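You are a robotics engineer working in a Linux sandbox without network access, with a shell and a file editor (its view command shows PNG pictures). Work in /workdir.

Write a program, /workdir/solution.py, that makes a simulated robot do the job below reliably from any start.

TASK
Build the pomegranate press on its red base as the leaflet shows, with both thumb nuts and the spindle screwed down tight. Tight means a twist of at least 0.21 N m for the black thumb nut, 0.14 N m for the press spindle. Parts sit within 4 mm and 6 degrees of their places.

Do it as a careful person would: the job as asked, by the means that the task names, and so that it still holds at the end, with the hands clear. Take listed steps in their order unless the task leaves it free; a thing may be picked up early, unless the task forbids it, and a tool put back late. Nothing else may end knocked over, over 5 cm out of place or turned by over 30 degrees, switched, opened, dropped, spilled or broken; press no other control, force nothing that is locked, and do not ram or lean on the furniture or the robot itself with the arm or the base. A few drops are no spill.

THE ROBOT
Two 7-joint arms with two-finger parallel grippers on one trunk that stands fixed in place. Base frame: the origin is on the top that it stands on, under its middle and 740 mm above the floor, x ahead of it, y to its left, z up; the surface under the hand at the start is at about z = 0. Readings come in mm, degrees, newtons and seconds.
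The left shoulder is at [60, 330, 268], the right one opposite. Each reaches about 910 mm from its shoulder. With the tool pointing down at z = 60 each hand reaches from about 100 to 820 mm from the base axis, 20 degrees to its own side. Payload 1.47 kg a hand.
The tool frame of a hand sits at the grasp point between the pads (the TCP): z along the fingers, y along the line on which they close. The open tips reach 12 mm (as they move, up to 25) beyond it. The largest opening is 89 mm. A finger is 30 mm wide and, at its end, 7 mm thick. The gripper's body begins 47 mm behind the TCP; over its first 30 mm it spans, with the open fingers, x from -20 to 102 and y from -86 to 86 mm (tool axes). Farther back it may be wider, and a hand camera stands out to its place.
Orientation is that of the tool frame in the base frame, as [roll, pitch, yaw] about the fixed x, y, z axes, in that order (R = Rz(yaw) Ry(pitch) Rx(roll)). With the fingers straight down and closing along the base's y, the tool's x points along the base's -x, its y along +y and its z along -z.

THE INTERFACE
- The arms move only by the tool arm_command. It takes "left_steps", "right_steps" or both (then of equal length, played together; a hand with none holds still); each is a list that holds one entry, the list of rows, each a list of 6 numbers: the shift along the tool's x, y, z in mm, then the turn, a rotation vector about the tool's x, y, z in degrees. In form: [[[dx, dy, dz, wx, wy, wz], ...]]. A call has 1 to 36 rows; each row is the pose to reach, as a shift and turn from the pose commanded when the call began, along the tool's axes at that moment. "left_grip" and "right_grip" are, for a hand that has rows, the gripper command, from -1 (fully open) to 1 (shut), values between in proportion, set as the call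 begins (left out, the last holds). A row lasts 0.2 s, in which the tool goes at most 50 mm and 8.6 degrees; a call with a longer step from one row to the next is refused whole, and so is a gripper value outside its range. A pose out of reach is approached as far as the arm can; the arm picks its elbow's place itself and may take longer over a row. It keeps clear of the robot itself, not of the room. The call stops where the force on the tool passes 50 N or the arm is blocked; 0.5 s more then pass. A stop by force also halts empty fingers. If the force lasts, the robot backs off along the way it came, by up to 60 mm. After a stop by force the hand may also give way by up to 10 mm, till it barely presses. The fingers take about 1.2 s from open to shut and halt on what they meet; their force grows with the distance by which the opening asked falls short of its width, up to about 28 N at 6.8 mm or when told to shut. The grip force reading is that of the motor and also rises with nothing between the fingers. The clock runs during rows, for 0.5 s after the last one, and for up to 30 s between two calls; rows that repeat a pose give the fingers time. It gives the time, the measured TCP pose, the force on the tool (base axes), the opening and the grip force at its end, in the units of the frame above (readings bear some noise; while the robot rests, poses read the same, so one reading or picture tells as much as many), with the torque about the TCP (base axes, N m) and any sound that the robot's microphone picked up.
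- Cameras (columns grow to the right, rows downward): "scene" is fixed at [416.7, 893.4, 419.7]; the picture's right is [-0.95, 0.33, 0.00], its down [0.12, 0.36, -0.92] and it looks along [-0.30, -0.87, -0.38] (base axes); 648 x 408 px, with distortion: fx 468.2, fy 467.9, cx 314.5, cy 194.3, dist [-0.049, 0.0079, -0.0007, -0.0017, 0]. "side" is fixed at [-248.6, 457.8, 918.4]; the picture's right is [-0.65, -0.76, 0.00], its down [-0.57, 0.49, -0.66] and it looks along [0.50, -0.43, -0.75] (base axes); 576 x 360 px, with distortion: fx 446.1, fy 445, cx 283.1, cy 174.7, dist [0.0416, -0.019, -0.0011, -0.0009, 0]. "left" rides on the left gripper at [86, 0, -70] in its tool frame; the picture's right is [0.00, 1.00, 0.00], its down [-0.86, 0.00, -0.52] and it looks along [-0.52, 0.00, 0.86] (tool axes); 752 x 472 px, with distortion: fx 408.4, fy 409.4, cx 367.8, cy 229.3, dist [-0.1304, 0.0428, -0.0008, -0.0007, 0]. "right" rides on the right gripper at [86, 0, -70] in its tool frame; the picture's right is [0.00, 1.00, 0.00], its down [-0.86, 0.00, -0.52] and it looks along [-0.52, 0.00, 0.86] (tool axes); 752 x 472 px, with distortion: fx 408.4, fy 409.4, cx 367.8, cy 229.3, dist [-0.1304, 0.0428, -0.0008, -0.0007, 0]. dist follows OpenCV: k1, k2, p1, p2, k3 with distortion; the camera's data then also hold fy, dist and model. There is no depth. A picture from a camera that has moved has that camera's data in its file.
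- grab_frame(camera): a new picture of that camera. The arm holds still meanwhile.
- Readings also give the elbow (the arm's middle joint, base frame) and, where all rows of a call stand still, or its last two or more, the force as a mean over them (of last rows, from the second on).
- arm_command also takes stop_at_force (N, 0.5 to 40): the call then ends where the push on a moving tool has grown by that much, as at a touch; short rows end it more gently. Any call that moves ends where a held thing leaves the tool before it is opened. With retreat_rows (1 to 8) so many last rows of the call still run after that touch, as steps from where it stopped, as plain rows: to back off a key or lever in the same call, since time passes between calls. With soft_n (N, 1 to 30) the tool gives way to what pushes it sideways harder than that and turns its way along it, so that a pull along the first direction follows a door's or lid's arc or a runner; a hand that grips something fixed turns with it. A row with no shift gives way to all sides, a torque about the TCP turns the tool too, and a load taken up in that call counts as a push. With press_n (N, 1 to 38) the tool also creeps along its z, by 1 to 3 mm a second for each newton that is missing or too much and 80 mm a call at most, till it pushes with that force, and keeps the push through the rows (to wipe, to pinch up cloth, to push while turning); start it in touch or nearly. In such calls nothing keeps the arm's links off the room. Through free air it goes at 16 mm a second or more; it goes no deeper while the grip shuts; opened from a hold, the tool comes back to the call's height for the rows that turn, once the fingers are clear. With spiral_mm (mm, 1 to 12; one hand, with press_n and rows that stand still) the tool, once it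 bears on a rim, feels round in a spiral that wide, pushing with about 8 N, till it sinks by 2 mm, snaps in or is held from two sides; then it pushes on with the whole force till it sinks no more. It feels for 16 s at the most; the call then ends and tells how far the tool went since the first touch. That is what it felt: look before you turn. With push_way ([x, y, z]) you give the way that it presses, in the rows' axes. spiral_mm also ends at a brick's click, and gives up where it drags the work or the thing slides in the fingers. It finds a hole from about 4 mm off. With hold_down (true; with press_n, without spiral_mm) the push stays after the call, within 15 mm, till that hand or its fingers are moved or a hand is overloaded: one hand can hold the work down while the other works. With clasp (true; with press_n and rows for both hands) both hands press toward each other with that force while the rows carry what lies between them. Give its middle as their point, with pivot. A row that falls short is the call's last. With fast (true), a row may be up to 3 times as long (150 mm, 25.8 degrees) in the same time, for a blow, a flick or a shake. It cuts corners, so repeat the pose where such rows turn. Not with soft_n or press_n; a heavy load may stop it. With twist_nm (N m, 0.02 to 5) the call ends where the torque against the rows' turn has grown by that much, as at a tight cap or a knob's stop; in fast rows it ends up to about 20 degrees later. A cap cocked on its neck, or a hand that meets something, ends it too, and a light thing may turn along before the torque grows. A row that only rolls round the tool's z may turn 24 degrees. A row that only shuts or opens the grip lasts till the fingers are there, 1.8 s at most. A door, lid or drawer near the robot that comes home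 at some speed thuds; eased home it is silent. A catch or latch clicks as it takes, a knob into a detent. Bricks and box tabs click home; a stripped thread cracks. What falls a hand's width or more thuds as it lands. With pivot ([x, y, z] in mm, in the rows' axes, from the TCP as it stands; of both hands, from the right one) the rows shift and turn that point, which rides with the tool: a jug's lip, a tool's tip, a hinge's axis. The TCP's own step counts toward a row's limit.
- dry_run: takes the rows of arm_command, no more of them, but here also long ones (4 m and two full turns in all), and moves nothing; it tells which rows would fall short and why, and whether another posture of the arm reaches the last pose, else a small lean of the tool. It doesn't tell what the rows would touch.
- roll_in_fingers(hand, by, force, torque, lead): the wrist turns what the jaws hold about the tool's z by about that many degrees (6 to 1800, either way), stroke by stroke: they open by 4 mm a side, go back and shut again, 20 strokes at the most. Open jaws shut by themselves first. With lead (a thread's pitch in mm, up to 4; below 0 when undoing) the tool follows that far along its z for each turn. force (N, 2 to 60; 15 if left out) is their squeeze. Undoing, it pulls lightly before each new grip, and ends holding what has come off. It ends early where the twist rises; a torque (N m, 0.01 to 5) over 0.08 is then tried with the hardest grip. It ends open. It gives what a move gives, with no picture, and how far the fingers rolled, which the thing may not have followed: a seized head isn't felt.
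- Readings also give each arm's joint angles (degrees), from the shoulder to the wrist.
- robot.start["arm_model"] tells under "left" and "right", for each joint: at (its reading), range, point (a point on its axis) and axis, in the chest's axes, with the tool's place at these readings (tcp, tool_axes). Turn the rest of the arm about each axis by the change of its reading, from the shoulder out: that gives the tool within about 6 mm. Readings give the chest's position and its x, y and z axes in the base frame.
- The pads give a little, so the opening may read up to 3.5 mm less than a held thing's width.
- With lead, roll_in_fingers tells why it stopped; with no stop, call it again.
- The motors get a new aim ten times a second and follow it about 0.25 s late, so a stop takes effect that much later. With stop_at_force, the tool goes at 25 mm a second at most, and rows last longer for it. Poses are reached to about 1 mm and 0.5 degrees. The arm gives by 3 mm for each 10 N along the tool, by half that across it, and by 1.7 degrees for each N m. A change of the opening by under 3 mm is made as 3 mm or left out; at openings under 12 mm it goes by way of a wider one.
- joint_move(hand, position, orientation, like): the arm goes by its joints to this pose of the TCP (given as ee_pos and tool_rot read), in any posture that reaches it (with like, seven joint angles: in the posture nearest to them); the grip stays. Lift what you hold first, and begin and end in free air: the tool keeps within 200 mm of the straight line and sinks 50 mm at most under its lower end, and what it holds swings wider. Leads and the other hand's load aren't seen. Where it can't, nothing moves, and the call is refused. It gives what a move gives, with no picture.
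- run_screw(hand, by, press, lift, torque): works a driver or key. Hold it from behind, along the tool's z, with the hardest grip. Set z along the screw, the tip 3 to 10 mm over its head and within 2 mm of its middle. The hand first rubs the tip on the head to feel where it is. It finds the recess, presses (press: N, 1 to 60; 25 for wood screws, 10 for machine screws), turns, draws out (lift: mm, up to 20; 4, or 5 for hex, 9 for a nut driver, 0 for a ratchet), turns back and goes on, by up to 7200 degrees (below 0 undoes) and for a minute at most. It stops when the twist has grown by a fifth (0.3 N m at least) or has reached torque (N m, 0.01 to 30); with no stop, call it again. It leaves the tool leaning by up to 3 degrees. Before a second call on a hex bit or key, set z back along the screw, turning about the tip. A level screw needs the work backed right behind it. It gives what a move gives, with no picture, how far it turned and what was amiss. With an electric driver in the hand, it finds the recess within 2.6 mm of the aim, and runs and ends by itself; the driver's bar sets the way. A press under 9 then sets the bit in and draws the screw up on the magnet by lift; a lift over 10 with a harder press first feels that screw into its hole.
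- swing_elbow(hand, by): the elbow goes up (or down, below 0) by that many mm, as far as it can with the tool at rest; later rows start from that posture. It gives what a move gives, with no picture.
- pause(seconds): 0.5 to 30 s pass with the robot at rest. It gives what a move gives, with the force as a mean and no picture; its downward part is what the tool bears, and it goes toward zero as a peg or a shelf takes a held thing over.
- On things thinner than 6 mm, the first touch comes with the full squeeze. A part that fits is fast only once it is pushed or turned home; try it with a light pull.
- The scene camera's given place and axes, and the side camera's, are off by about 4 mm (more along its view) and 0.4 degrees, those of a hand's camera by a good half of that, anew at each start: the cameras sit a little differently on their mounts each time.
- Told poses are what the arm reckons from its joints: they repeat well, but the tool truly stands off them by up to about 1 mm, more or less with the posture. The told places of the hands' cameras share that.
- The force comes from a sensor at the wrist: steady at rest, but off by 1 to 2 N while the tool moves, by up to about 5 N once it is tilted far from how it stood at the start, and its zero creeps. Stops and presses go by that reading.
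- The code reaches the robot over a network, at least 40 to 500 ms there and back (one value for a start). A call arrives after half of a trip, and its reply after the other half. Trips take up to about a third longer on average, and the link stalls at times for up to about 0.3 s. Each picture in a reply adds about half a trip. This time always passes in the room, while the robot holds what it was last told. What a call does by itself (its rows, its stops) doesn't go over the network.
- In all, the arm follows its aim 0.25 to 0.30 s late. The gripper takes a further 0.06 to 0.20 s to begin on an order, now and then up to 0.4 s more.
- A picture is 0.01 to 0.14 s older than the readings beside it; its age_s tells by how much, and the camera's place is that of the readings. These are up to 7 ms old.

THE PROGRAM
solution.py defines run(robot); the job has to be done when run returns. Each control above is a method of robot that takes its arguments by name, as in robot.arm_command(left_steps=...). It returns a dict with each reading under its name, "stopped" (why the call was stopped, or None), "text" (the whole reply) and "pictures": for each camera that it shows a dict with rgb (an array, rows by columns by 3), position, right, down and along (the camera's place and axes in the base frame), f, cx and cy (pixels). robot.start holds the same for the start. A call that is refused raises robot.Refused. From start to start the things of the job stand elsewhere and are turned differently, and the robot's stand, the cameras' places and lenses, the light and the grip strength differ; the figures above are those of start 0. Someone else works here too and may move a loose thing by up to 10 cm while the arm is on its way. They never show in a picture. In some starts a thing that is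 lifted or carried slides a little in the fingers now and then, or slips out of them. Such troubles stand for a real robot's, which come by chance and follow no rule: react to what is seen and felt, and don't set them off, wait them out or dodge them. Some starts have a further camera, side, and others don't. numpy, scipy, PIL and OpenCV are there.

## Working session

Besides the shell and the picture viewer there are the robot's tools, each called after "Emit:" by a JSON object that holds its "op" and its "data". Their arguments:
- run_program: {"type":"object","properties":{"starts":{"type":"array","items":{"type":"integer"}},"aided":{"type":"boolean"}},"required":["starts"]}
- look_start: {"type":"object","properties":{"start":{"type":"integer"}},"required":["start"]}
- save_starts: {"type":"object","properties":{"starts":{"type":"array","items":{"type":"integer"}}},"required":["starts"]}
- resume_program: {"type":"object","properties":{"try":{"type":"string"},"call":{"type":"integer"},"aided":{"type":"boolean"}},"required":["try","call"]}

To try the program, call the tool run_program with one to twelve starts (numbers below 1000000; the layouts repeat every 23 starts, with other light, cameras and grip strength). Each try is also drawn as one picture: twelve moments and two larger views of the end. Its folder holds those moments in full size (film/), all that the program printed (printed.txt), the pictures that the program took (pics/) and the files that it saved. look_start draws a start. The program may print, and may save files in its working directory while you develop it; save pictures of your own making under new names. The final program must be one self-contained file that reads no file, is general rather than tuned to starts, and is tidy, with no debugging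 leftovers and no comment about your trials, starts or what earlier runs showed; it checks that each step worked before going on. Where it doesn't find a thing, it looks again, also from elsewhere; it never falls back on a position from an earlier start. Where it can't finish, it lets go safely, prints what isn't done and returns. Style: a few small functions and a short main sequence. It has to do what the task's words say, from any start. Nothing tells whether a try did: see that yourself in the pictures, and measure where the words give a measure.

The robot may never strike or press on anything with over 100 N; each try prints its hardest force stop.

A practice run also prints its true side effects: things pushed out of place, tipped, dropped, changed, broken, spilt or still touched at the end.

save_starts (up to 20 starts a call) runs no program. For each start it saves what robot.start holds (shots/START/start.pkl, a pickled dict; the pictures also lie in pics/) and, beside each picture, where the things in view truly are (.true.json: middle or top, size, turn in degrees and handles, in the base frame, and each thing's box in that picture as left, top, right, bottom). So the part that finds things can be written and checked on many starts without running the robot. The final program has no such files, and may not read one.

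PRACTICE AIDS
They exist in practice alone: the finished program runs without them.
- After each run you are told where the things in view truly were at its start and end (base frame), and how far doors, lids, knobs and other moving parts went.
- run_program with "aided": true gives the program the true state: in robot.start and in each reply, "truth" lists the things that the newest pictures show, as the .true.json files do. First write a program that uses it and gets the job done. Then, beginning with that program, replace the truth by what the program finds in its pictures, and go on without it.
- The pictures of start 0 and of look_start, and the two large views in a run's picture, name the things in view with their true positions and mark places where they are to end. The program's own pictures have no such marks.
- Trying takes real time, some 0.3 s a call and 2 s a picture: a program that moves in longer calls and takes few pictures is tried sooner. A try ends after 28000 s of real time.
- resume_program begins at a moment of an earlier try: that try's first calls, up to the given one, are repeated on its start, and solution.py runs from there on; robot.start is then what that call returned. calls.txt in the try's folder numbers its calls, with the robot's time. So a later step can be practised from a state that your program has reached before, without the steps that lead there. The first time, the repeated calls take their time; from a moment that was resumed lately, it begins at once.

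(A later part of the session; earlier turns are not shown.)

```bash
cd /workdir; cat src/a_geometry.py src/b_parts.py src/c_vision.py
```

```text
"""Builds the pomegranate press on its base, part by part, guided by the two hand cameras.

Lengths are in mm and angles in degrees. A pose is a 4 x 4 matrix in the robot's base frame.
A part's own frame lies in the middle of its underside, with x along its length and z up.
"""
from contextlib import suppress
from dataclasses import dataclass, field

import cv2
import numpy as np
from numpy.linalg import inv, norm
from scipy.spatial.transform import Rotation


class Trouble(Exception):
    """A step did not work out."""


# ---------------------------------------------------------------- poses

def pose(x=0, y=0, z=0, roll=0, pitch=0, yaw=0):
    T = np.eye(4)
    T[:3, :3] = Rotation.from_euler('xyz', [roll, pitch, yaw], degrees=True).as_matrix()
    T[:3, 3] = x, y, z
    return T


def from_row(row):
    """The pose given by a shift and a rotation vector."""
    T = pose(*row[:3])
    T[:3, :3] = Rotation.from_rotvec(row[3:], degrees=True).as_matrix()
    return T


def to_row(T):
    return np.r_[T[:3, 3], Rotation.from_matrix(T[:3, :3]).as_rotvec(degrees=True)]


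def between(A, B, share):
    return A @ from_row(share * to_row(inv(A) @ B))


def apply(T, points):
    return points @ T[:3, :3].T + T[:3, 3]


def wrap(angle):
    return (angle + 180) % 360 - 180


def heading(T):
    return np.degrees(np.arctan2(-T[0, 1], T[1, 1]))


def tilt(T):
    return np.degrees(np.arccos(min(1, T[2, 2])))


def direction(angle):
    return np.array([np.cos(np.radians(angle)), np.sin(np.radians(angle))])


def apart(A, B):
    """The distance between two poses as seen from above."""
    return norm(A[:2, 3] - B[:2, 3])


def raised(T, by):
    return pose(z=by) @ T


def at_height(T, z):
    return raised(T, z - T[2, 3])


def pointing_down(x, y, z, yaw, lean=0):
    """A hand pose; a lean of 25 makes its camera look straight down."""
    return pose(x, y, z, 0, lean, yaw) @ pose(pitch=180)


# ---------------------------------------------------------------- shapes

def circle(x, radius, z):
    """Edge points, each as a place and a direction."""
    a = np.linspace(0, 2 * np.pi, int(16 + 2 * radius), endpoint=False)
    return np.c_[x + radius * np.cos(a), radius * np.sin(a), z + 0 * a, -np.sin(a), np.cos(a), 0 * a]


def segment(start, end, spacing=2.5):
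    way = np.subtract(end, start)
    n = int(norm(way) / spacing) + 1
    return np.c_[start + np.outer((np.arange(n) + .5) / n, way), np.tile(way / norm(way), (n, 1))]


def rectangle(a, b, z):
    corners = [(a, b, z), (-a, b, z), (-a, -b, z), (a, -b, z)]
    return np.vstack([segment(corners[i - 1], corners[i]) for i in range(4)])


def rounded(edges, eye, middle, rounding):
    """Grows a solid's top and bottom edges by their rounding; rounded ones show only in its silhouette."""
    outward = np.cross(edges[:, 3:], eye - edges[:, :3])
    outward *= (np.sign((outward * np.cross(edges[:, 3:], (0, 0, 1))).sum(1)) / norm(outward, axis=1))[:, None]
    edges[:, :3] += rounding * outward
    return edges[rounding * outward[:, 2] * (edges[:, 2] - middle) >= 0]


def flanks(eye, x, radius, low, high):
    """The two straight sides of an upright cylinder as seen from the eye."""
    toward = np.arctan2(eye[1], eye[0] - x)
    spread = np.arccos(radius / max(radius, np.hypot(eye[1], eye[0] - x)))
    feet = [(x + radius * np.cos(a), radius * np.sin(a)) for a in (toward - spread, toward + spread)]
    return np.vstack([segment((*foot, low), (*foot, high)) for foot in feet])


def sight_lines(points, eye, reach):
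    """Samples on the way from each point to the eye, closer together near the point."""
    way = eye - points
    share = np.linspace(0, 1, 60) ** 2 * reach / norm(way, axis=1)[:, None]
    return points[:, None] + way[:, None] * np.minimum(share, 1)[..., None]


@dataclass(eq=False)
class Shape:
    name: str
    colour: str
    patch: tuple                                    # radius and height of a ring that shows this colour
    stands_at: float                                # height of its underside at the start
    cylinders: list = field(default_factory=list)   # x, radius, low, high, rounding
    slabs: list = field(default_factory=list)       # half length, half width, low, high, rounding
    rims: list = field(default_factory=list)        # x, radius, z

    @property
    def height(self):
        return max(solid[3] for solid in self.cylinders + self.slabs)

    def contains(self, points, skin=.2):
        x, y, z = np.moveaxis(points, -1, 0)
        inside = np.zeros(x.shape, bool)
        for at, radius, low, high, r in self.cylinders:
            inside |= np.max([np.hypot(x - at, y) - radius, low - z, z - high], 0) < -skin - .3 * r
        for a, b, low, high, r in self.slabs:
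            inside |= np.max([abs(x) - a, abs(y) - b, low - z, z - high], 0) < -skin - .3 * r
        return inside

    def outline(self, eye):
        """The edge points that face the eye, which is given in the shape's own frame."""
        edges = [circle(x, radius, z) for x, radius, z in self.rims if eye[2] - z > norm(eye[:2] - (x, 0)) / 8]
        for x, radius, low, high, r in self.cylinders:
            edges += [rounded(circle(x, radius - r, z), eye, (low + high) / 2, r) for z in (low + r, high - r)]
            edges += [flanks(eye, x, radius, low + r, high - r)]
        for a, b, low, high, r in self.slabs:
            edges += [rounded(rectangle(a - r, b - r, z), eye, (low + high) / 2, r) for z in (low + r, high - r)]
        edges = np.vstack(edges)
        return edges[~self.contains(sight_lines(edges[:, :3], eye, 70)).any(1)]


# Ranges of redness, blueness and lightness, as logarithms relative to the table's wood.
COLOURS = {'red': ((0, .15, -3), (3, .7, 1)), 'brass': ((-.4, -3, -2), (.4, -.2, 2)),
           'black': ((-.45, .17, -2), (-.08, .55, -.15)), 'grey': ((-.45, .15, -1.6), (-.08, .55, .3)),
           'white': ((-.45, .15, -.6), (-.08, .55, 2)), 'brown': ((-.12, .05, -1.5), (.3, .35, -.1))}

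ROD, ROD_TOP = 78, 194
BASE = Shape('base', 'red', (44, 20), 0, [(x, 3.85, 20, 191, .1) for x in (-ROD, ROD)], [(105, 57.5, 0, 20, 3)],
             [(x, 3, ROD_TOP) for x in (-ROD, ROD)])
ROD_END = Shape('rod', 'grey', (2, ROD_TOP), 0, [(0, 3.85, 165, 191, .1)], [], [(0, 3, ROD_TOP)])
BEAKER = Shape('juice beaker', 'grey', (15, 52), 0, [(0, 27.9, 1.6, 52, 0)], [], [(0, 26.4, 52)])
BLACK = Shape('black spacer', 'black', (7, 66), 9, [(0, 10.85, 0, 65.8, .2)], [], [(0, 4.5, 66)])
BRASS = Shape('brass spacer', 'brass', (6.2, 78), 9, [(0, 7.9, 0, 78, 0)], [], [(0, 4.45, 78)])
BRIDGE = Shape('funnel bridge', 'white', (28, 10), 13, [(0, 34.95, 0, 10, 0)], [(91.8, 13.75, .5, 8.8, 0)],
               [(0, 21.75, 10), (-ROD, 5, 8.8), (ROD, 5, 8.8)])
SPOUT = Shape('drip spout', 'white', (15, 44), 12, [(0, 29.9, 27, 44, 0)], [], [(0, 27.75, 44)])
BASKET = Shape('seed basket', 'red', (15, 50), 0, [(0, 25.85, 1.6, 50, 0)], [], [(0, 24.2, 50)])
PLUNGER = Shape('plunger', 'brown', (11, 34), 0, [(0, 22.4, 1.6, 7, 0), (0, 12.35, 7, 34, 0)], [], [(0, 9.3, 34)])
CROSSBAR = Shape('crossbar', 'brass', (9, 14.5), 14, [], [(91.9, 13.9, 0, 14, 0)],
                 [(0, 12.45, 14.5), (0, 5.55, 14.5), (-ROD, 4.85, 14), (ROD, 4.85, 14)])
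NUT = Shape('thumb nut', 'black', (8, 18), 0, [(0, 15.1, -1, 17.3, 3.2)], [], [(0, 13.1, 18)])
SPINDLE = Shape('spindle', 'black', (4, 67), 12, [(0, 4.95, 1, 29, 1.4), (0, 10.45, 27, 32, 0), (0, 6.95, 34, 49, 0)],
                [(27.8, 7.83, 49, 66.75, 3.8)])
CROWN = Shape('mill crown', 'white', (15, 50), 0, [(0, 27, 0, 50, 3)], [], [(0, 3.5, 50)])
BARS = (BRIDGE, CROSSBAR)


@dataclass(eq=False)
class Thing:
    shape: Shape
    pose: np.ndarray


@dataclass(eq=False)
class Step:
    shape: Shape
    along: float                    # its place along the base
    entry: float                    # height of its underside as it meets what it goes onto or into
    seat: float                     # height of its underside in the end
    grip_height: float
    width: float
    onto: Shape = None              # what it is centred on by sight, unless it hides that from the camera
    leans: tuple = (0, -15, -30)    # leans of the hand to choose from
    yaws: tuple = ()                # turns of the hand on the part to choose from; any if empty
    play: float = 16                # how much wider than the part the fingers open for it
    pitch: float = 0                # of its thread
    torque: float = 0               # N m

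    @property
    def rest(self):
        """The height of its underside when it has been set down, before any turning."""
        return self.seat + self.pitch * THREAD_TURN / 360


THREAD_TURN = 2100                  # about how far the nuts and the spindle turn from first touch to tight
BAR_LEANS = (0, -6, -12, -18)
RING_YAWS = tuple(end + side * off for end in (0, 180) for side in (-1, 1) for off in (20, 25, 30, 35))
STEPS = [
    Step(BEAKER, 0, 30, 20, 36, 56, BASE),
    *(Step(BLACK, x, ROD_TOP, 20, 54, 22, ROD_END, leans=(-38,)) for x in (-ROD, ROD)),
    Step(BRIDGE, 0, ROD_TOP, 85, 7, 70, BASE, leans=BAR_LEANS, yaws=RING_YAWS),
    Step(SPOUT, 0, 95, 69, 40, 60, BRIDGE),
    Step(BASKET, 0, 113, 99, 36, 52, SPOUT),
    Step(PLUNGER, 0, 149, 131, 31.5, 25, BASKET),
    *(Step(BRASS, x, ROD_TOP, 94, 66, 16, ROD_END) for x in (-ROD, ROD)),
    Step(CROSSBAR, 0, ROD_TOP, 172, 8, 28, leans=BAR_LEANS, yaws=(0, 180), play=8),
    *(Step(NUT, x, ROD_TOP, 186, 14, 30, ROD_END, leans=(0, -6), pitch=1.25, torque=.38) for x in (-ROD, ROD)),
    Step(SPINDLE, 0, 186.5, 159, 59, 56, CROSSBAR, leans=(0, -6), yaws=(90, 270), pitch=1.5, torque=.32),
]


# ---------------------------------------------------------------- the gripper

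CAMERA = pose(86, 0, -70, pitch=-31.13) @ pose(yaw=90)


def fingertip(opening):
    """How far the fingertips reach beyond the TCP."""
    return np.sqrt(55 ** 2 - (opening / 2 - 9) ** 2) - 30


def finger_boxes(opening):
    """Boxes in the tool frame, each as the low and high ends of x, y and z."""
    a, t = opening / 2, fingertip(opening)
    one = np.array([(-15, 15, a, a + 7, t - 11, t), (-15, 15, a, a + 14, t - 40, t - 11),
                    (-15, 15, a, a + 26, t - 60, t - 35), (-15, 15, 0, a + 45, t - 85, t - 60)])
    return np.vstack([one, one[:, [0, 1, 3, 2, 4, 5]] * [1, 1, -1, -1, 1, 1]])


def finger_edges(opening):
    t, edges = fingertip(opening), []
    for side in (-1, 1):
        pad, back, knuckle = (side * (opening / 2 + d) for d in (.16, 7.05, 13.83))
        edges += [segment((15.39, pad + 2.5 * side, t - 1.67), (15.39, back - .7 * side, t - 1.67), .8),
                  segment((12, pad, t - .52), (-11, pad, t - .52), 1.5),
                  segment((15.39, back, t - 3), (15.39, back, t - 16), 1.1),
                  segment((-15.08, pad, t - 4), (-15.08, pad, t - 32), 1.8),
                  segment((7.61, knuckle, t - 16), (7.61, knuckle, t - 32), 1.6)]
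    return np.vstack(edges)


def pads(opening):
    """The middle of the gripping faces, in the tool frame."""
    return pose(z=fingertip(opening) - 10)


def hand_boxes(opening):
    body = [(-21, 30, -50, 50, -82, -47), (-37, 37, -50, 50, -150, -82), (-56, -33, -16, 16, -118, -82),
            (74, 110, -16, 16, -101, -65), (30, 92, -10, 10, -117, -101), (-45, 45, -45, 45, -310, -150)]
    return np.vstack([finger_boxes(opening), body])


def post(x, y, radius, low, high):
    """Points on an upright cylinder."""
    rings = [circle(x, radius, z)[::3, :3] + (0, y, 0) for z in np.arange(high, low, -np.clip(radius / 3, 8, 20))]
    return np.vstack(rings + [(x, y, high)])


def surface(thing):
    posts = [post(x, 0, radius, low, high) for x, radius, low, high, _ in thing.shape.cylinders]
    slabs = [rectangle(a, b, high)[::3, :3] for a, b, _, high, _ in thing.shape.slabs]
    return apply(thing.pose, np.vstack(posts + slabs))


def clearance(T, boxes, obstacles):
    """The distance from boxes at pose T to the nearest obstacle point, up to 20 mm; below 0 if they overlap."""
    points = apply(inv(T), obstacles)
    points = points[((points > boxes[:, ::2].min(0) - 20) & (points < boxes[:, 1::2].max(0) + 20)).all(1), None]
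    outside = np.maximum(boxes[:, ::2] - points, points - boxes[:, 1::2])
    return (norm(outside.clip(0), axis=2) + outside.max(2).clip(None, 0)).min(initial=20)


# ---------------------------------------------------------------- vision

SEEN = .38      # the share of a thing's edges that must show for it to count as there
CELL = 1.25
TABLE_X, TABLE_Y = np.arange(-80, 620, CELL), np.arange(-520, 640, CELL)


def carried(T, edges):
    return np.c_[apply(T, edges[:, :3]), edges[:, 3:] @ T[:3, :3].T]


class View:
    """A picture from a hand camera."""

    def __init__(self, picture, hand, mount, opening):
        self.lens, self.hand, self.wood = picture, hand, None
        self.camera = hand @ mount
        self.eye = self.camera[:3, 3]
        self.image = cv2.GaussianBlur(picture['rgb'].astype(np.float32), (0, 0), .7)
        self.free = np.pad(np.ones(np.subtract(self.image.shape[:2], 8), np.uint8), 4)
        for box in finger_boxes(opening) if opening else ():
            corners = np.array(np.meshgrid(*box.reshape(3, 2))).reshape(3, -1).T
            cv2.fillConvexPoly(self.free, cv2.convexHull(self.pixels(apply(hand, corners)).astype(np.int32)), 0)

    def pixels(self, points):
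        local = apply(inv(self.camera), points)
        x, y = np.moveaxis(local[..., :2] / np.maximum(local[..., 2:], 1), -1, 0)
        k1, k2, p1, p2, k3 = self.lens['dist']
        r = np.minimum(x * x + y * y, 3)
        bend = 1 + r * (k1 + r * (k2 + r * k3))
        u = x * bend + 2 * p1 * x * y + p2 * (r + 2 * x * x)
        v = y * bend + 2 * p2 * x * y + p1 * (r + 2 * y * y)
        return np.stack([self.lens['f'] * u + self.lens['cx'], self.lens['fy'] * v + self.lens['cy']], -1).clip(-1e4, 1e4)

    def edge_pixels(self, edges):
        """Where edge points show in the picture, and the way across the edge there."""
        at = self.pixels(edges[..., :3])
        across = (self.pixels(edges[..., :3] + .1 * edges[..., 3:]) - at)[..., ::-1] * (1, -1)
        return at, across / (norm(across, axis=-1, keepdims=True) + 1e-9)

    def shows(self, points):
        return sample(self.free, self.pixels(points), cv2.INTER_NEAREST) > 0

    def table_colour(self):
        points = np.mgrid[100:420:8, -400:450:8, 0:1].reshape(3, -1).T
        return np.median(sample(self.image, self.pixels(points[self.shows(points)])), 0) + 2

    def nearest_edges(self, at, across, reach):
        """For each pixel, the offset of the best edge across it, and how distinct that edge is (0 to 1)."""
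        steps = np.arange(-reach - 1, reach + 1.01, .25)
        line = at[:, None] + steps[:, None] * across[:, None]
        along = across[:, None, ::-1] * (1, -1)
        before, middle, after = (sample(self.image, line + k * along) for k in (-1, 0, 1))
        profile = (before + middle + after) / 3
        slope = norm(profile[:, 4:] - profile[:, :-4], axis=2)
        peak = (slope[:, 1:-1] >= slope[:, 2:]) & (slope[:, 1:-1] > slope[:, :-2])
        k = np.argmax(peak * slope[:, 1:-1] * np.exp(-(steps[3:-3] / reach) ** 2), 1)
        i = np.arange(len(k))
        left, top, right = slope[i, k], slope[i, k + 1], slope[i, k + 2]
        offset = steps[k + 3] + .125 * (left - right) / np.minimum(left - 2 * top + right, -1e-6)
        askew = norm((after - before)[i, k + 3], axis=1)
        return offset.clip(-reach, reach), peak[i, k] * top ** 2 / (top ** 2 + askew ** 2 + 16)


def sample(image, at, method=cv2.INTER_CUBIC):
    rows = at.astype(np.float32).reshape(len(at), -1, 2)
    chunks = [cv2.remap(image, rows[i:i + 30000], None, method) for i in range(0, len(rows), 30000)]
    return np.concatenate(chunks).reshape(at.shape[:-1] + image.shape[2:])


def seen_edges(view, shape, T, others=()):
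    """The edges of a shape at pose T that neither the fingers nor the other things hide."""
    edges = shape.outline(apply(inv(T), view.eye))
    points = apply(T, edges[:, :3])
    seen = view.shows(points)
    lines = sight_lines(points, view.eye, 300)
    for other in others:
        seen &= ~other.shape.contains(apply(inv(other.pose), lines), -.5).any(1)
    return edges[seen]


def fit(views, edges_of, guess, spread, reaches=(8, 5, 3, 2, 1.5)):
    """Moves a pose until its edges lie on those in the pictures.

    spread tells how far the guess may be off, as a shift and turn along its own axes.
    Returns the pose and the share of the edges that the pictures bear out.
    """
    T, prior = guess, np.diag(1 / np.square(spread))
    for reach in reaches:
        found = []
        for view in views:
            edges = edges_of(view, T)
            if len(edges):
                at, across = view.edge_pixels(carried(T, edges))
                slopes = [((view.pixels(apply(T @ from_row(d / 1000), edges[:, :3])) - at) * across).sum(1) * 1000
                          for d in np.eye(6)]
                found.append(np.column_stack([*view.nearest_edges(at, across, reach), *slopes]))
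        if sum(map(len, found)) < 15:
            return guess, 0
        found = np.vstack(found)
        offset, strength, J, step = found[:, 0], found[:, 1], found[:, 2:], np.zeros(6)
        for _ in range(6):
            weight = strength / (1 + ((offset - J @ step) * 4 / reach) ** 2)
            step = np.linalg.solve(J.T @ (J * weight[:, None]) + prior,
                                   J.T @ (weight * offset) - prior @ to_row(inv(guess) @ T))
        T = T @ from_row(step)
    return T, np.mean(strength * (abs(offset - J @ step) < 1.2))


def camera_mount(picture, opening):
    """The camera's true place on the hand, from where the open fingers show."""
    view = View(picture, np.eye(4), CAMERA, 0)
    edges = carried(inv(CAMERA), finger_edges(opening))
    T, _ = fit([view], lambda *_: edges, CAMERA, (3, 3, 3, .3, .3, .3), (25, 20, 12, 8, 4, 2, 2))
    return CAMERA @ inv(T) @ CAMERA
```

```bash
cd /workdir; cat src/d_search.py src/e_arm.py
```

```text
def edge_directions(image, blur):
    """The doubled angle of the edge at each pixel, as a vector that is about 1 long on clear edges."""
    x, y = cv2.Sobel(image, -1, 1, 0, scale=.125), cv2.Sobel(image, -1, 0, 1, scale=.125)
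    xx, yy, xy = (cv2.GaussianBlur(cv2.transform(a, np.ones((1, 3))), (0, 0), blur) for a in (x * x, y * y, x * y))
    return np.dstack([xx - yy, 2 * xy]) / (xx + yy + 12 / blur)[..., None]


def doubled(across):
    x, y = np.moveaxis(across, -1, 0)
    return np.stack([x * x - y * y, 2 * x * y], -1)


def correlate(plane, edges, weights):
    """The weighted mean of a map over the given edge points, for every place that they can be shifted to."""
    cells = np.round(edges[:, 1::-1] / CELL).astype(int)
    half = abs(cells).max()
    kernel = np.zeros((2 * half + 1,) * 2)
    np.add.at(kernel, tuple((cells + half).T), weights / len(edges))
    return cv2.filter2D(np.float32(plane), -1, kernel)


def map_from_above(views, shape):
    """Edge directions and the shape's colour over the table, at the height of the shape's top face."""
    x, y = (axis.reshape(-1, 8).mean(1) for axis in (TABLE_X, TABLE_Y))
    grid = np.dstack(np.broadcast_arrays(x, y[:, None], shape.stands_at + shape.patch[1]))
    total = 0
    for view in views:
        at = cv2.resize(np.float32(view.pixels(grid)), None, fx=8, fy=8)
        seen, image = sample(view.free, at, cv2.INTER_NEAREST), sample(view.image, at, cv2.INTER_LINEAR)
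        tone = cv2.transform(cv2.log((image + 2) / view.wood), np.array([(1., -1, 0), (0, -1, 1), (0, 1, 0)]))
        coloured = cv2.inRange(tone, *COLOURS[shape.colour]) > 0
        total = total + np.dstack([edge_directions(image, .7), coloured, seen]) * seen[..., None]
    return total[..., :2] / (total[..., 3:] + .01), total[..., 2] / (total[..., 3] + .01)


def match_from_above(views, shape):
    """For each place on the table, how well the shape's top face matches the pictures there, and at which yaw."""
    directions, coloured = map_from_above(views, shape)
    top = shape.outline(np.array([0, .1, 1e4]))
    top = top[abs(top[:, 2] - shape.patch[1]) < 5]
    best, best_yaw = np.zeros((2, *coloured.shape), np.float32)
    for yaw in np.arange(-180, 0, 200 / shape.slabs[0][0] if shape.slabs else 180):
        edges = carried(pose(yaw=yaw), top)
        score = sum(correlate(directions[..., i], edges, -doubled(edges[:, 3:5])[:, i]) for i in (0, 1))
        best_yaw[score > best] = yaw
        best = np.maximum(best, score)
    within = correlate(coloured, circle(0, *shape.patch), 1)
    around = correlate(coloured, circle(0, norm(top[:, :2], axis=1).max() + 8, 0), 1)
    return best * np.minimum(within / .6, 1) * (1 - around / 2), best_yaw


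def find(views, shape, how_many, known):
    """Up to so many things of this shape that stand upright somewhere clear of the known ones."""
    score, yaw = match_from_above(views, shape)
    found, tried = [], [thing.pose for thing in known]
    while len(found) < how_many:
        for T in tried:
            score[np.hypot(TABLE_X - T[0, 3], TABLE_Y[:, None] - T[1, 3]) < 24] = 0
        row, column = np.unravel_index(score.argmax(), score.shape)
        if score[row, column] < .45:
            break
        tried.append(pose(TABLE_X[column], TABLE_Y[row], shape.stands_at, yaw=yaw[row, column]))
        T, quality = fit_upright(views, shape, tried[-1], known)
        if quality > SEEN:
            found.append(Thing(shape, T))
    return found


def fit_shape(views, shape, guess, spread, others):
    return fit(views, lambda view, T: seen_edges(view, shape, T, others), guess, spread)


def fit_upright(views, shape, guess, others):
    return fit_shape(views, shape, guess, (3, 3, .7, .01, .01, 3 if shape.slabs else .01), others)


def fit_placed(views, shape, guess, others):
    """Like fit_upright, for a thing whose height is known."""
    return fit_shape(views, shape, guess, (2, 2, .02, .002, .002, .7 if shape.slabs else .002), others)


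def fit_held(view, shape, guess, grip):
    """The pose of a held part, which may have slid between the pads or swivelled about the line joining them."""
    local = inv(grip) @ guess

    def refine(start, swivel=3.):
        spread = (2, .5, 2, .5, swivel, 3 if shape in (BRIDGE, SPINDLE) else .5)
        return fit([view], lambda _, T: carried(local, seen_edges(view, shape, T @ local)), start, spread,
                   (10, 6, 4, 3, 2, 2))

    edges = carried(local, seen_edges(view, shape, guess))[::2]
    slips = [grip @ pose(x, 0, z, pitch=pitch, yaw=yaw) for yaw in ((-6, -3, 0, 3, 6) if shape is BRIDGE else (0,))
             for x in range(-6, 7, 3) for z in range(-6, 10, 3) for pitch in range(-36, 37, 3)]
    at, across = view.edge_pixels(np.array([carried(T, edges) for T in slips]))
    scores = (sample(edge_directions(view.image, 3), at) * doubled(across)).sum(2).mean(1)
    T, quality = refine(grip)
    for start in [raised(grip, -down) for down in (4, 7, 10)] + [slips[k] for k in np.argsort(-scores)[:5]]:
        other, its_quality = refine(start)
        if its_quality > quality + .1:
            T, quality = other, its_quality
    if shape not in BARS and abs(to_row(inv(grip) @ T)[4]) < 2:
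        T[:3, :3] = grip[:3, :3]
        T, quality = refine(T, swivel=.02)
    return T @ local, quality


# ---------------------------------------------------------------- the arms

PARKED = {'left': pointing_down(165, 715, 330, 165), 'right': pointing_down(400, -520, 330, 60)}
CLEAR_HEIGHT, CLEAR_RADIUS = 290, 490


class Arm:
    def __init__(self, robot, side):
        self.robot, self.side, self.reading = robot, side, robot.start
        model, chest = robot.start['arm_model'][side], np.array(robot.start['chest position'])
        self.model_angles, self.model_tool = np.array(model['at']), np.array(model['tool_axes']).T
        self.model_points, self.model_tcp = model['point'] + chest, model['tcp'] + chest
        self.model_axes = model['axis'] / norm(model['axis'], axis=1)[:, None]
        self.shoulder, self.sense = self.model_points[0, :2], np.sign(self.model_axes[0, 2])
        self.aim, self.mount, self.wood, self.mishaps = self.pose, None, None, []

    def read(self, name):
        return self.reading[f'{self.side}_{name}']

    @property
    def pose(self):
        return pose(*self.read('ee_pos'), *self.read('tool_rot'))

    @property
    def wrist(self):
        """The last joint's angle; it grows as the hand screws something in."""
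        return self.sense * self.read('joint angles')[6]

    @property
    def force(self):
        return np.array(self.read('contact_force'))

    def mishaps_near(self, T):
        return sum(apart(T, P) < 45 and abs(wrap(heading(T) - heading(P))) < 40 for P in self.mishaps)

    def polar(self, T):
        x, y = T[:2, 3] - self.shoulder
        return np.hypot(x, y), np.degrees(np.arctan2(y, x))

    def forward(self, angles):
        """The tool's place and rotation, and a point on and the direction of each joint's axis."""
        R, shift, points, axes = np.eye(3), np.zeros(3), [], []
        turns = Rotation.from_rotvec(self.model_axes * (angles - self.model_angles)[:, None], degrees=True).as_matrix()
        for point, axis, turn in zip(self.model_points, self.model_axes, turns):
            points.append(R @ point + shift)
            axes.append(R @ axis)
            shift, R = R @ (point - turn @ point) + shift, R @ turn
        return R @ self.model_tcp + shift, R @ self.model_tool, np.array(points), np.array(axes)

    def angles_for(self, T):
        """Joint angles for a hand pose with the elbow straight up, or None."""
        bearing = self.polar(T @ pose(z=-270))[1]
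        angles = np.array([self.sense * bearing, -20, 0, 120, 0, 70, self.sense * wrap(bearing - heading(T) + 180)])
        for _ in range(25):
            tcp, R, points, axes = self.forward(angles)
            error = np.r_[(T[:3, 3] - tcp) / 300, Rotation.from_matrix(T[:3, :3] @ R.T).as_rotvec()]
            if norm(error) < 1e-3:
                return np.r_[angles[:6], wrap(angles[6])]
            J = np.vstack([np.cross(axes, tcp - points).T / 300, axes.T]) * (1, 1, 0, 1, 1, 1, 1)
            step = np.degrees(J.T @ np.linalg.solve(J @ J.T + 1e-4 * np.eye(6), error))
            angles += step * min(1, 25 / abs(step).max())
        return None

    def slack(self, T):
        """How many degrees the joints have to spare at a hand pose; below 0 if it is out of reach."""
        q = self.angles_for(T)
        if q is None:
            return -99
        return min(4 * (181 - q[3]), q[3] - 25, 100 - abs(q[4]), q[5] - 12, 160 - q[5], 165 - abs(q[6]))

    def rows(self, path):
        return {f'{self.side}_steps': [[to_row(inv(self.aim) @ T).tolist() for T in path]]}

    def can_follow(self, path):
        return 'fall short' not in self.robot.dry_run(**self.rows(path[::-1 - len(path) // 36][::-1]))['text']

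    def follow(self, path, **options):
        """Goes through the poses and tells whether it got to the last one."""
        for i in range(0, len(path), 36):
            self.reading = self.robot.arm_command(**self.rows(path[i:i + 36]), **options)
            self.aim = path[i:i + 36][-1]
            if self.reading['stopped'] or 'out of reach' in self.reading['text']:
                self.aim = self.pose
                return False
        return True

    def move(self, T, step=35, **options):
        start, row = self.aim, to_row(inv(self.aim) @ T)
        n = int(max(norm(row[:3]) / step, norm(row[3:]) / 8)) + 1
        arrived = self.follow([between(start, T, (k + 1) / n) for k in range(n)], **options)
        if "row's line" in (self.reading['stopped'] or '') and norm(row[:3]) > 2:
            self.aim = between(start, T, to_row(inv(start) @ self.pose)[:3] @ row[:3] / (row[:3] @ row[:3]))
        return arrived

    def roll(self, angle, step, **options):
        n = int(np.ceil(abs(angle) / step))
        return self.follow([self.aim @ pose(yaw=angle * (k + 1) / n) for k in range(n)], **options)

    def arcs(self, T):
        """Some ways round the shoulder to a hand pose that leans as the hand does now."""
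        start, end = np.array([*self.polar(self.aim), self.aim[2, 3], 0]), np.array([*self.polar(T), T[2, 3], 0])
        twist = wrap(heading(T) - heading(self.aim)) - (end[1] - start[1])
        angles = self.angles_for(T)
        end[3] = twist + 360 * round((self.wrist - (0 if angles is None else self.sense * angles[6]) - twist) / 360)
        middle = (start + end)[:3] / 2
        for stops in ([], [(*middle, 0)], [(*middle, end[3])], [(380, *start[1:]), (380, *end[1:])]):
            path = []
            for a, b in zip([start, *stops], [*stops, end]):
                radial, bearing, up, turn = np.subtract(b, a)
                n = int(max(abs(bearing + turn) / 8, norm([radial, np.radians(bearing) * max(a[0], b[0]), up]) / 35)) + 1
                for r, bearing, z, turn in np.linspace(a, b, n + 1)[1:]:
                    path.append(pose(yaw=bearing - start[1] + turn) @ self.aim)
                    path[-1][:3, 3] = *(self.shoulder + direction(bearing) * r), z
            yield path

    def swing(self, T, obstacles):
        """Goes round the shoulder to a hand pose, by the way that leaves most room."""
        boxes = hand_boxes(self.read('grip_width'))
        ways = sorted(self.arcs(T), key=lambda way: -min(min(self.slack(P), clearance(P, boxes, obstacles), 12)
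                                                         for P in way))
        return self.follow(next(filter(self.can_follow, ways), ways[0])) and self.move(T)

    def drawn_in(self, T):
        """A hand pose made so high and near the shoulder that a swing from there passes over everything."""
        radius, bearing = self.polar(T)
        return pose(*direction(bearing) * min(0, CLEAR_RADIUS - radius), max(0, CLEAR_HEIGHT - T[2, 3])) @ T

    def is_at(self, T):
        return norm(to_row(inv(self.aim) @ T)) < 3

    def move_joints(self, T):
        angles = self.angles_for(T)
        like = {} if angles is None else {'like': np.r_[angles[:6], angles[6].clip(-170, 170)].tolist()}
        turn = Rotation.from_matrix(T[:3, :3]).as_euler('xyz', degrees=True)
        try:
            self.reading = self.robot.joint_move(hand=self.side, position=T[:3, 3].tolist(),
                                                 orientation=turn.tolist(), **like)
            self.aim = self.pose if self.reading['stopped'] else T
        except self.robot.Refused:
            self.swing(T, np.zeros((0, 3)))

    def jump(self, T):
        """Takes the empty hand from one pose high above the table to another."""
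        if self.is_at(T):
            return
        for go, P in (self.move, self.drawn_in(self.aim)), (self.move_joints, self.drawn_in(T)), (self.move, T):
            if not self.is_at(P):
                go(P)
            if norm(self.pose[:3, 3] - P[:3, 3]) > 15:
                raise Trouble(f'the {self.side} arm did not get where it was sent')

    def grip(self, opening):
        self.follow([self.aim], **{f'{self.side}_grip': float(np.clip(1 - 2 * opening / 89, -1, 1))})

    def settle(self):
        """In free air, draws the assumed aim toward where the hand has come to rest."""
        self.aim = between(self.aim, self.pose, .5)

    def look(self):
        """Lets the arm settle and takes a picture. The first must show the open fingers over the table."""
        self.reading = self.robot.pause(seconds=.5)
        self.settle()
        picture, opening = self.robot.grab_frame(camera=self.side)['pictures'][self.side], self.read('grip_width')
        if self.mount is None:
            self.mount = camera_mount(picture, opening)
        view = View(picture, self.pose, self.mount, opening)
        if self.wood is None:
            self.wood = view.table_colour()
        view.wood = self.wood
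        return view
```

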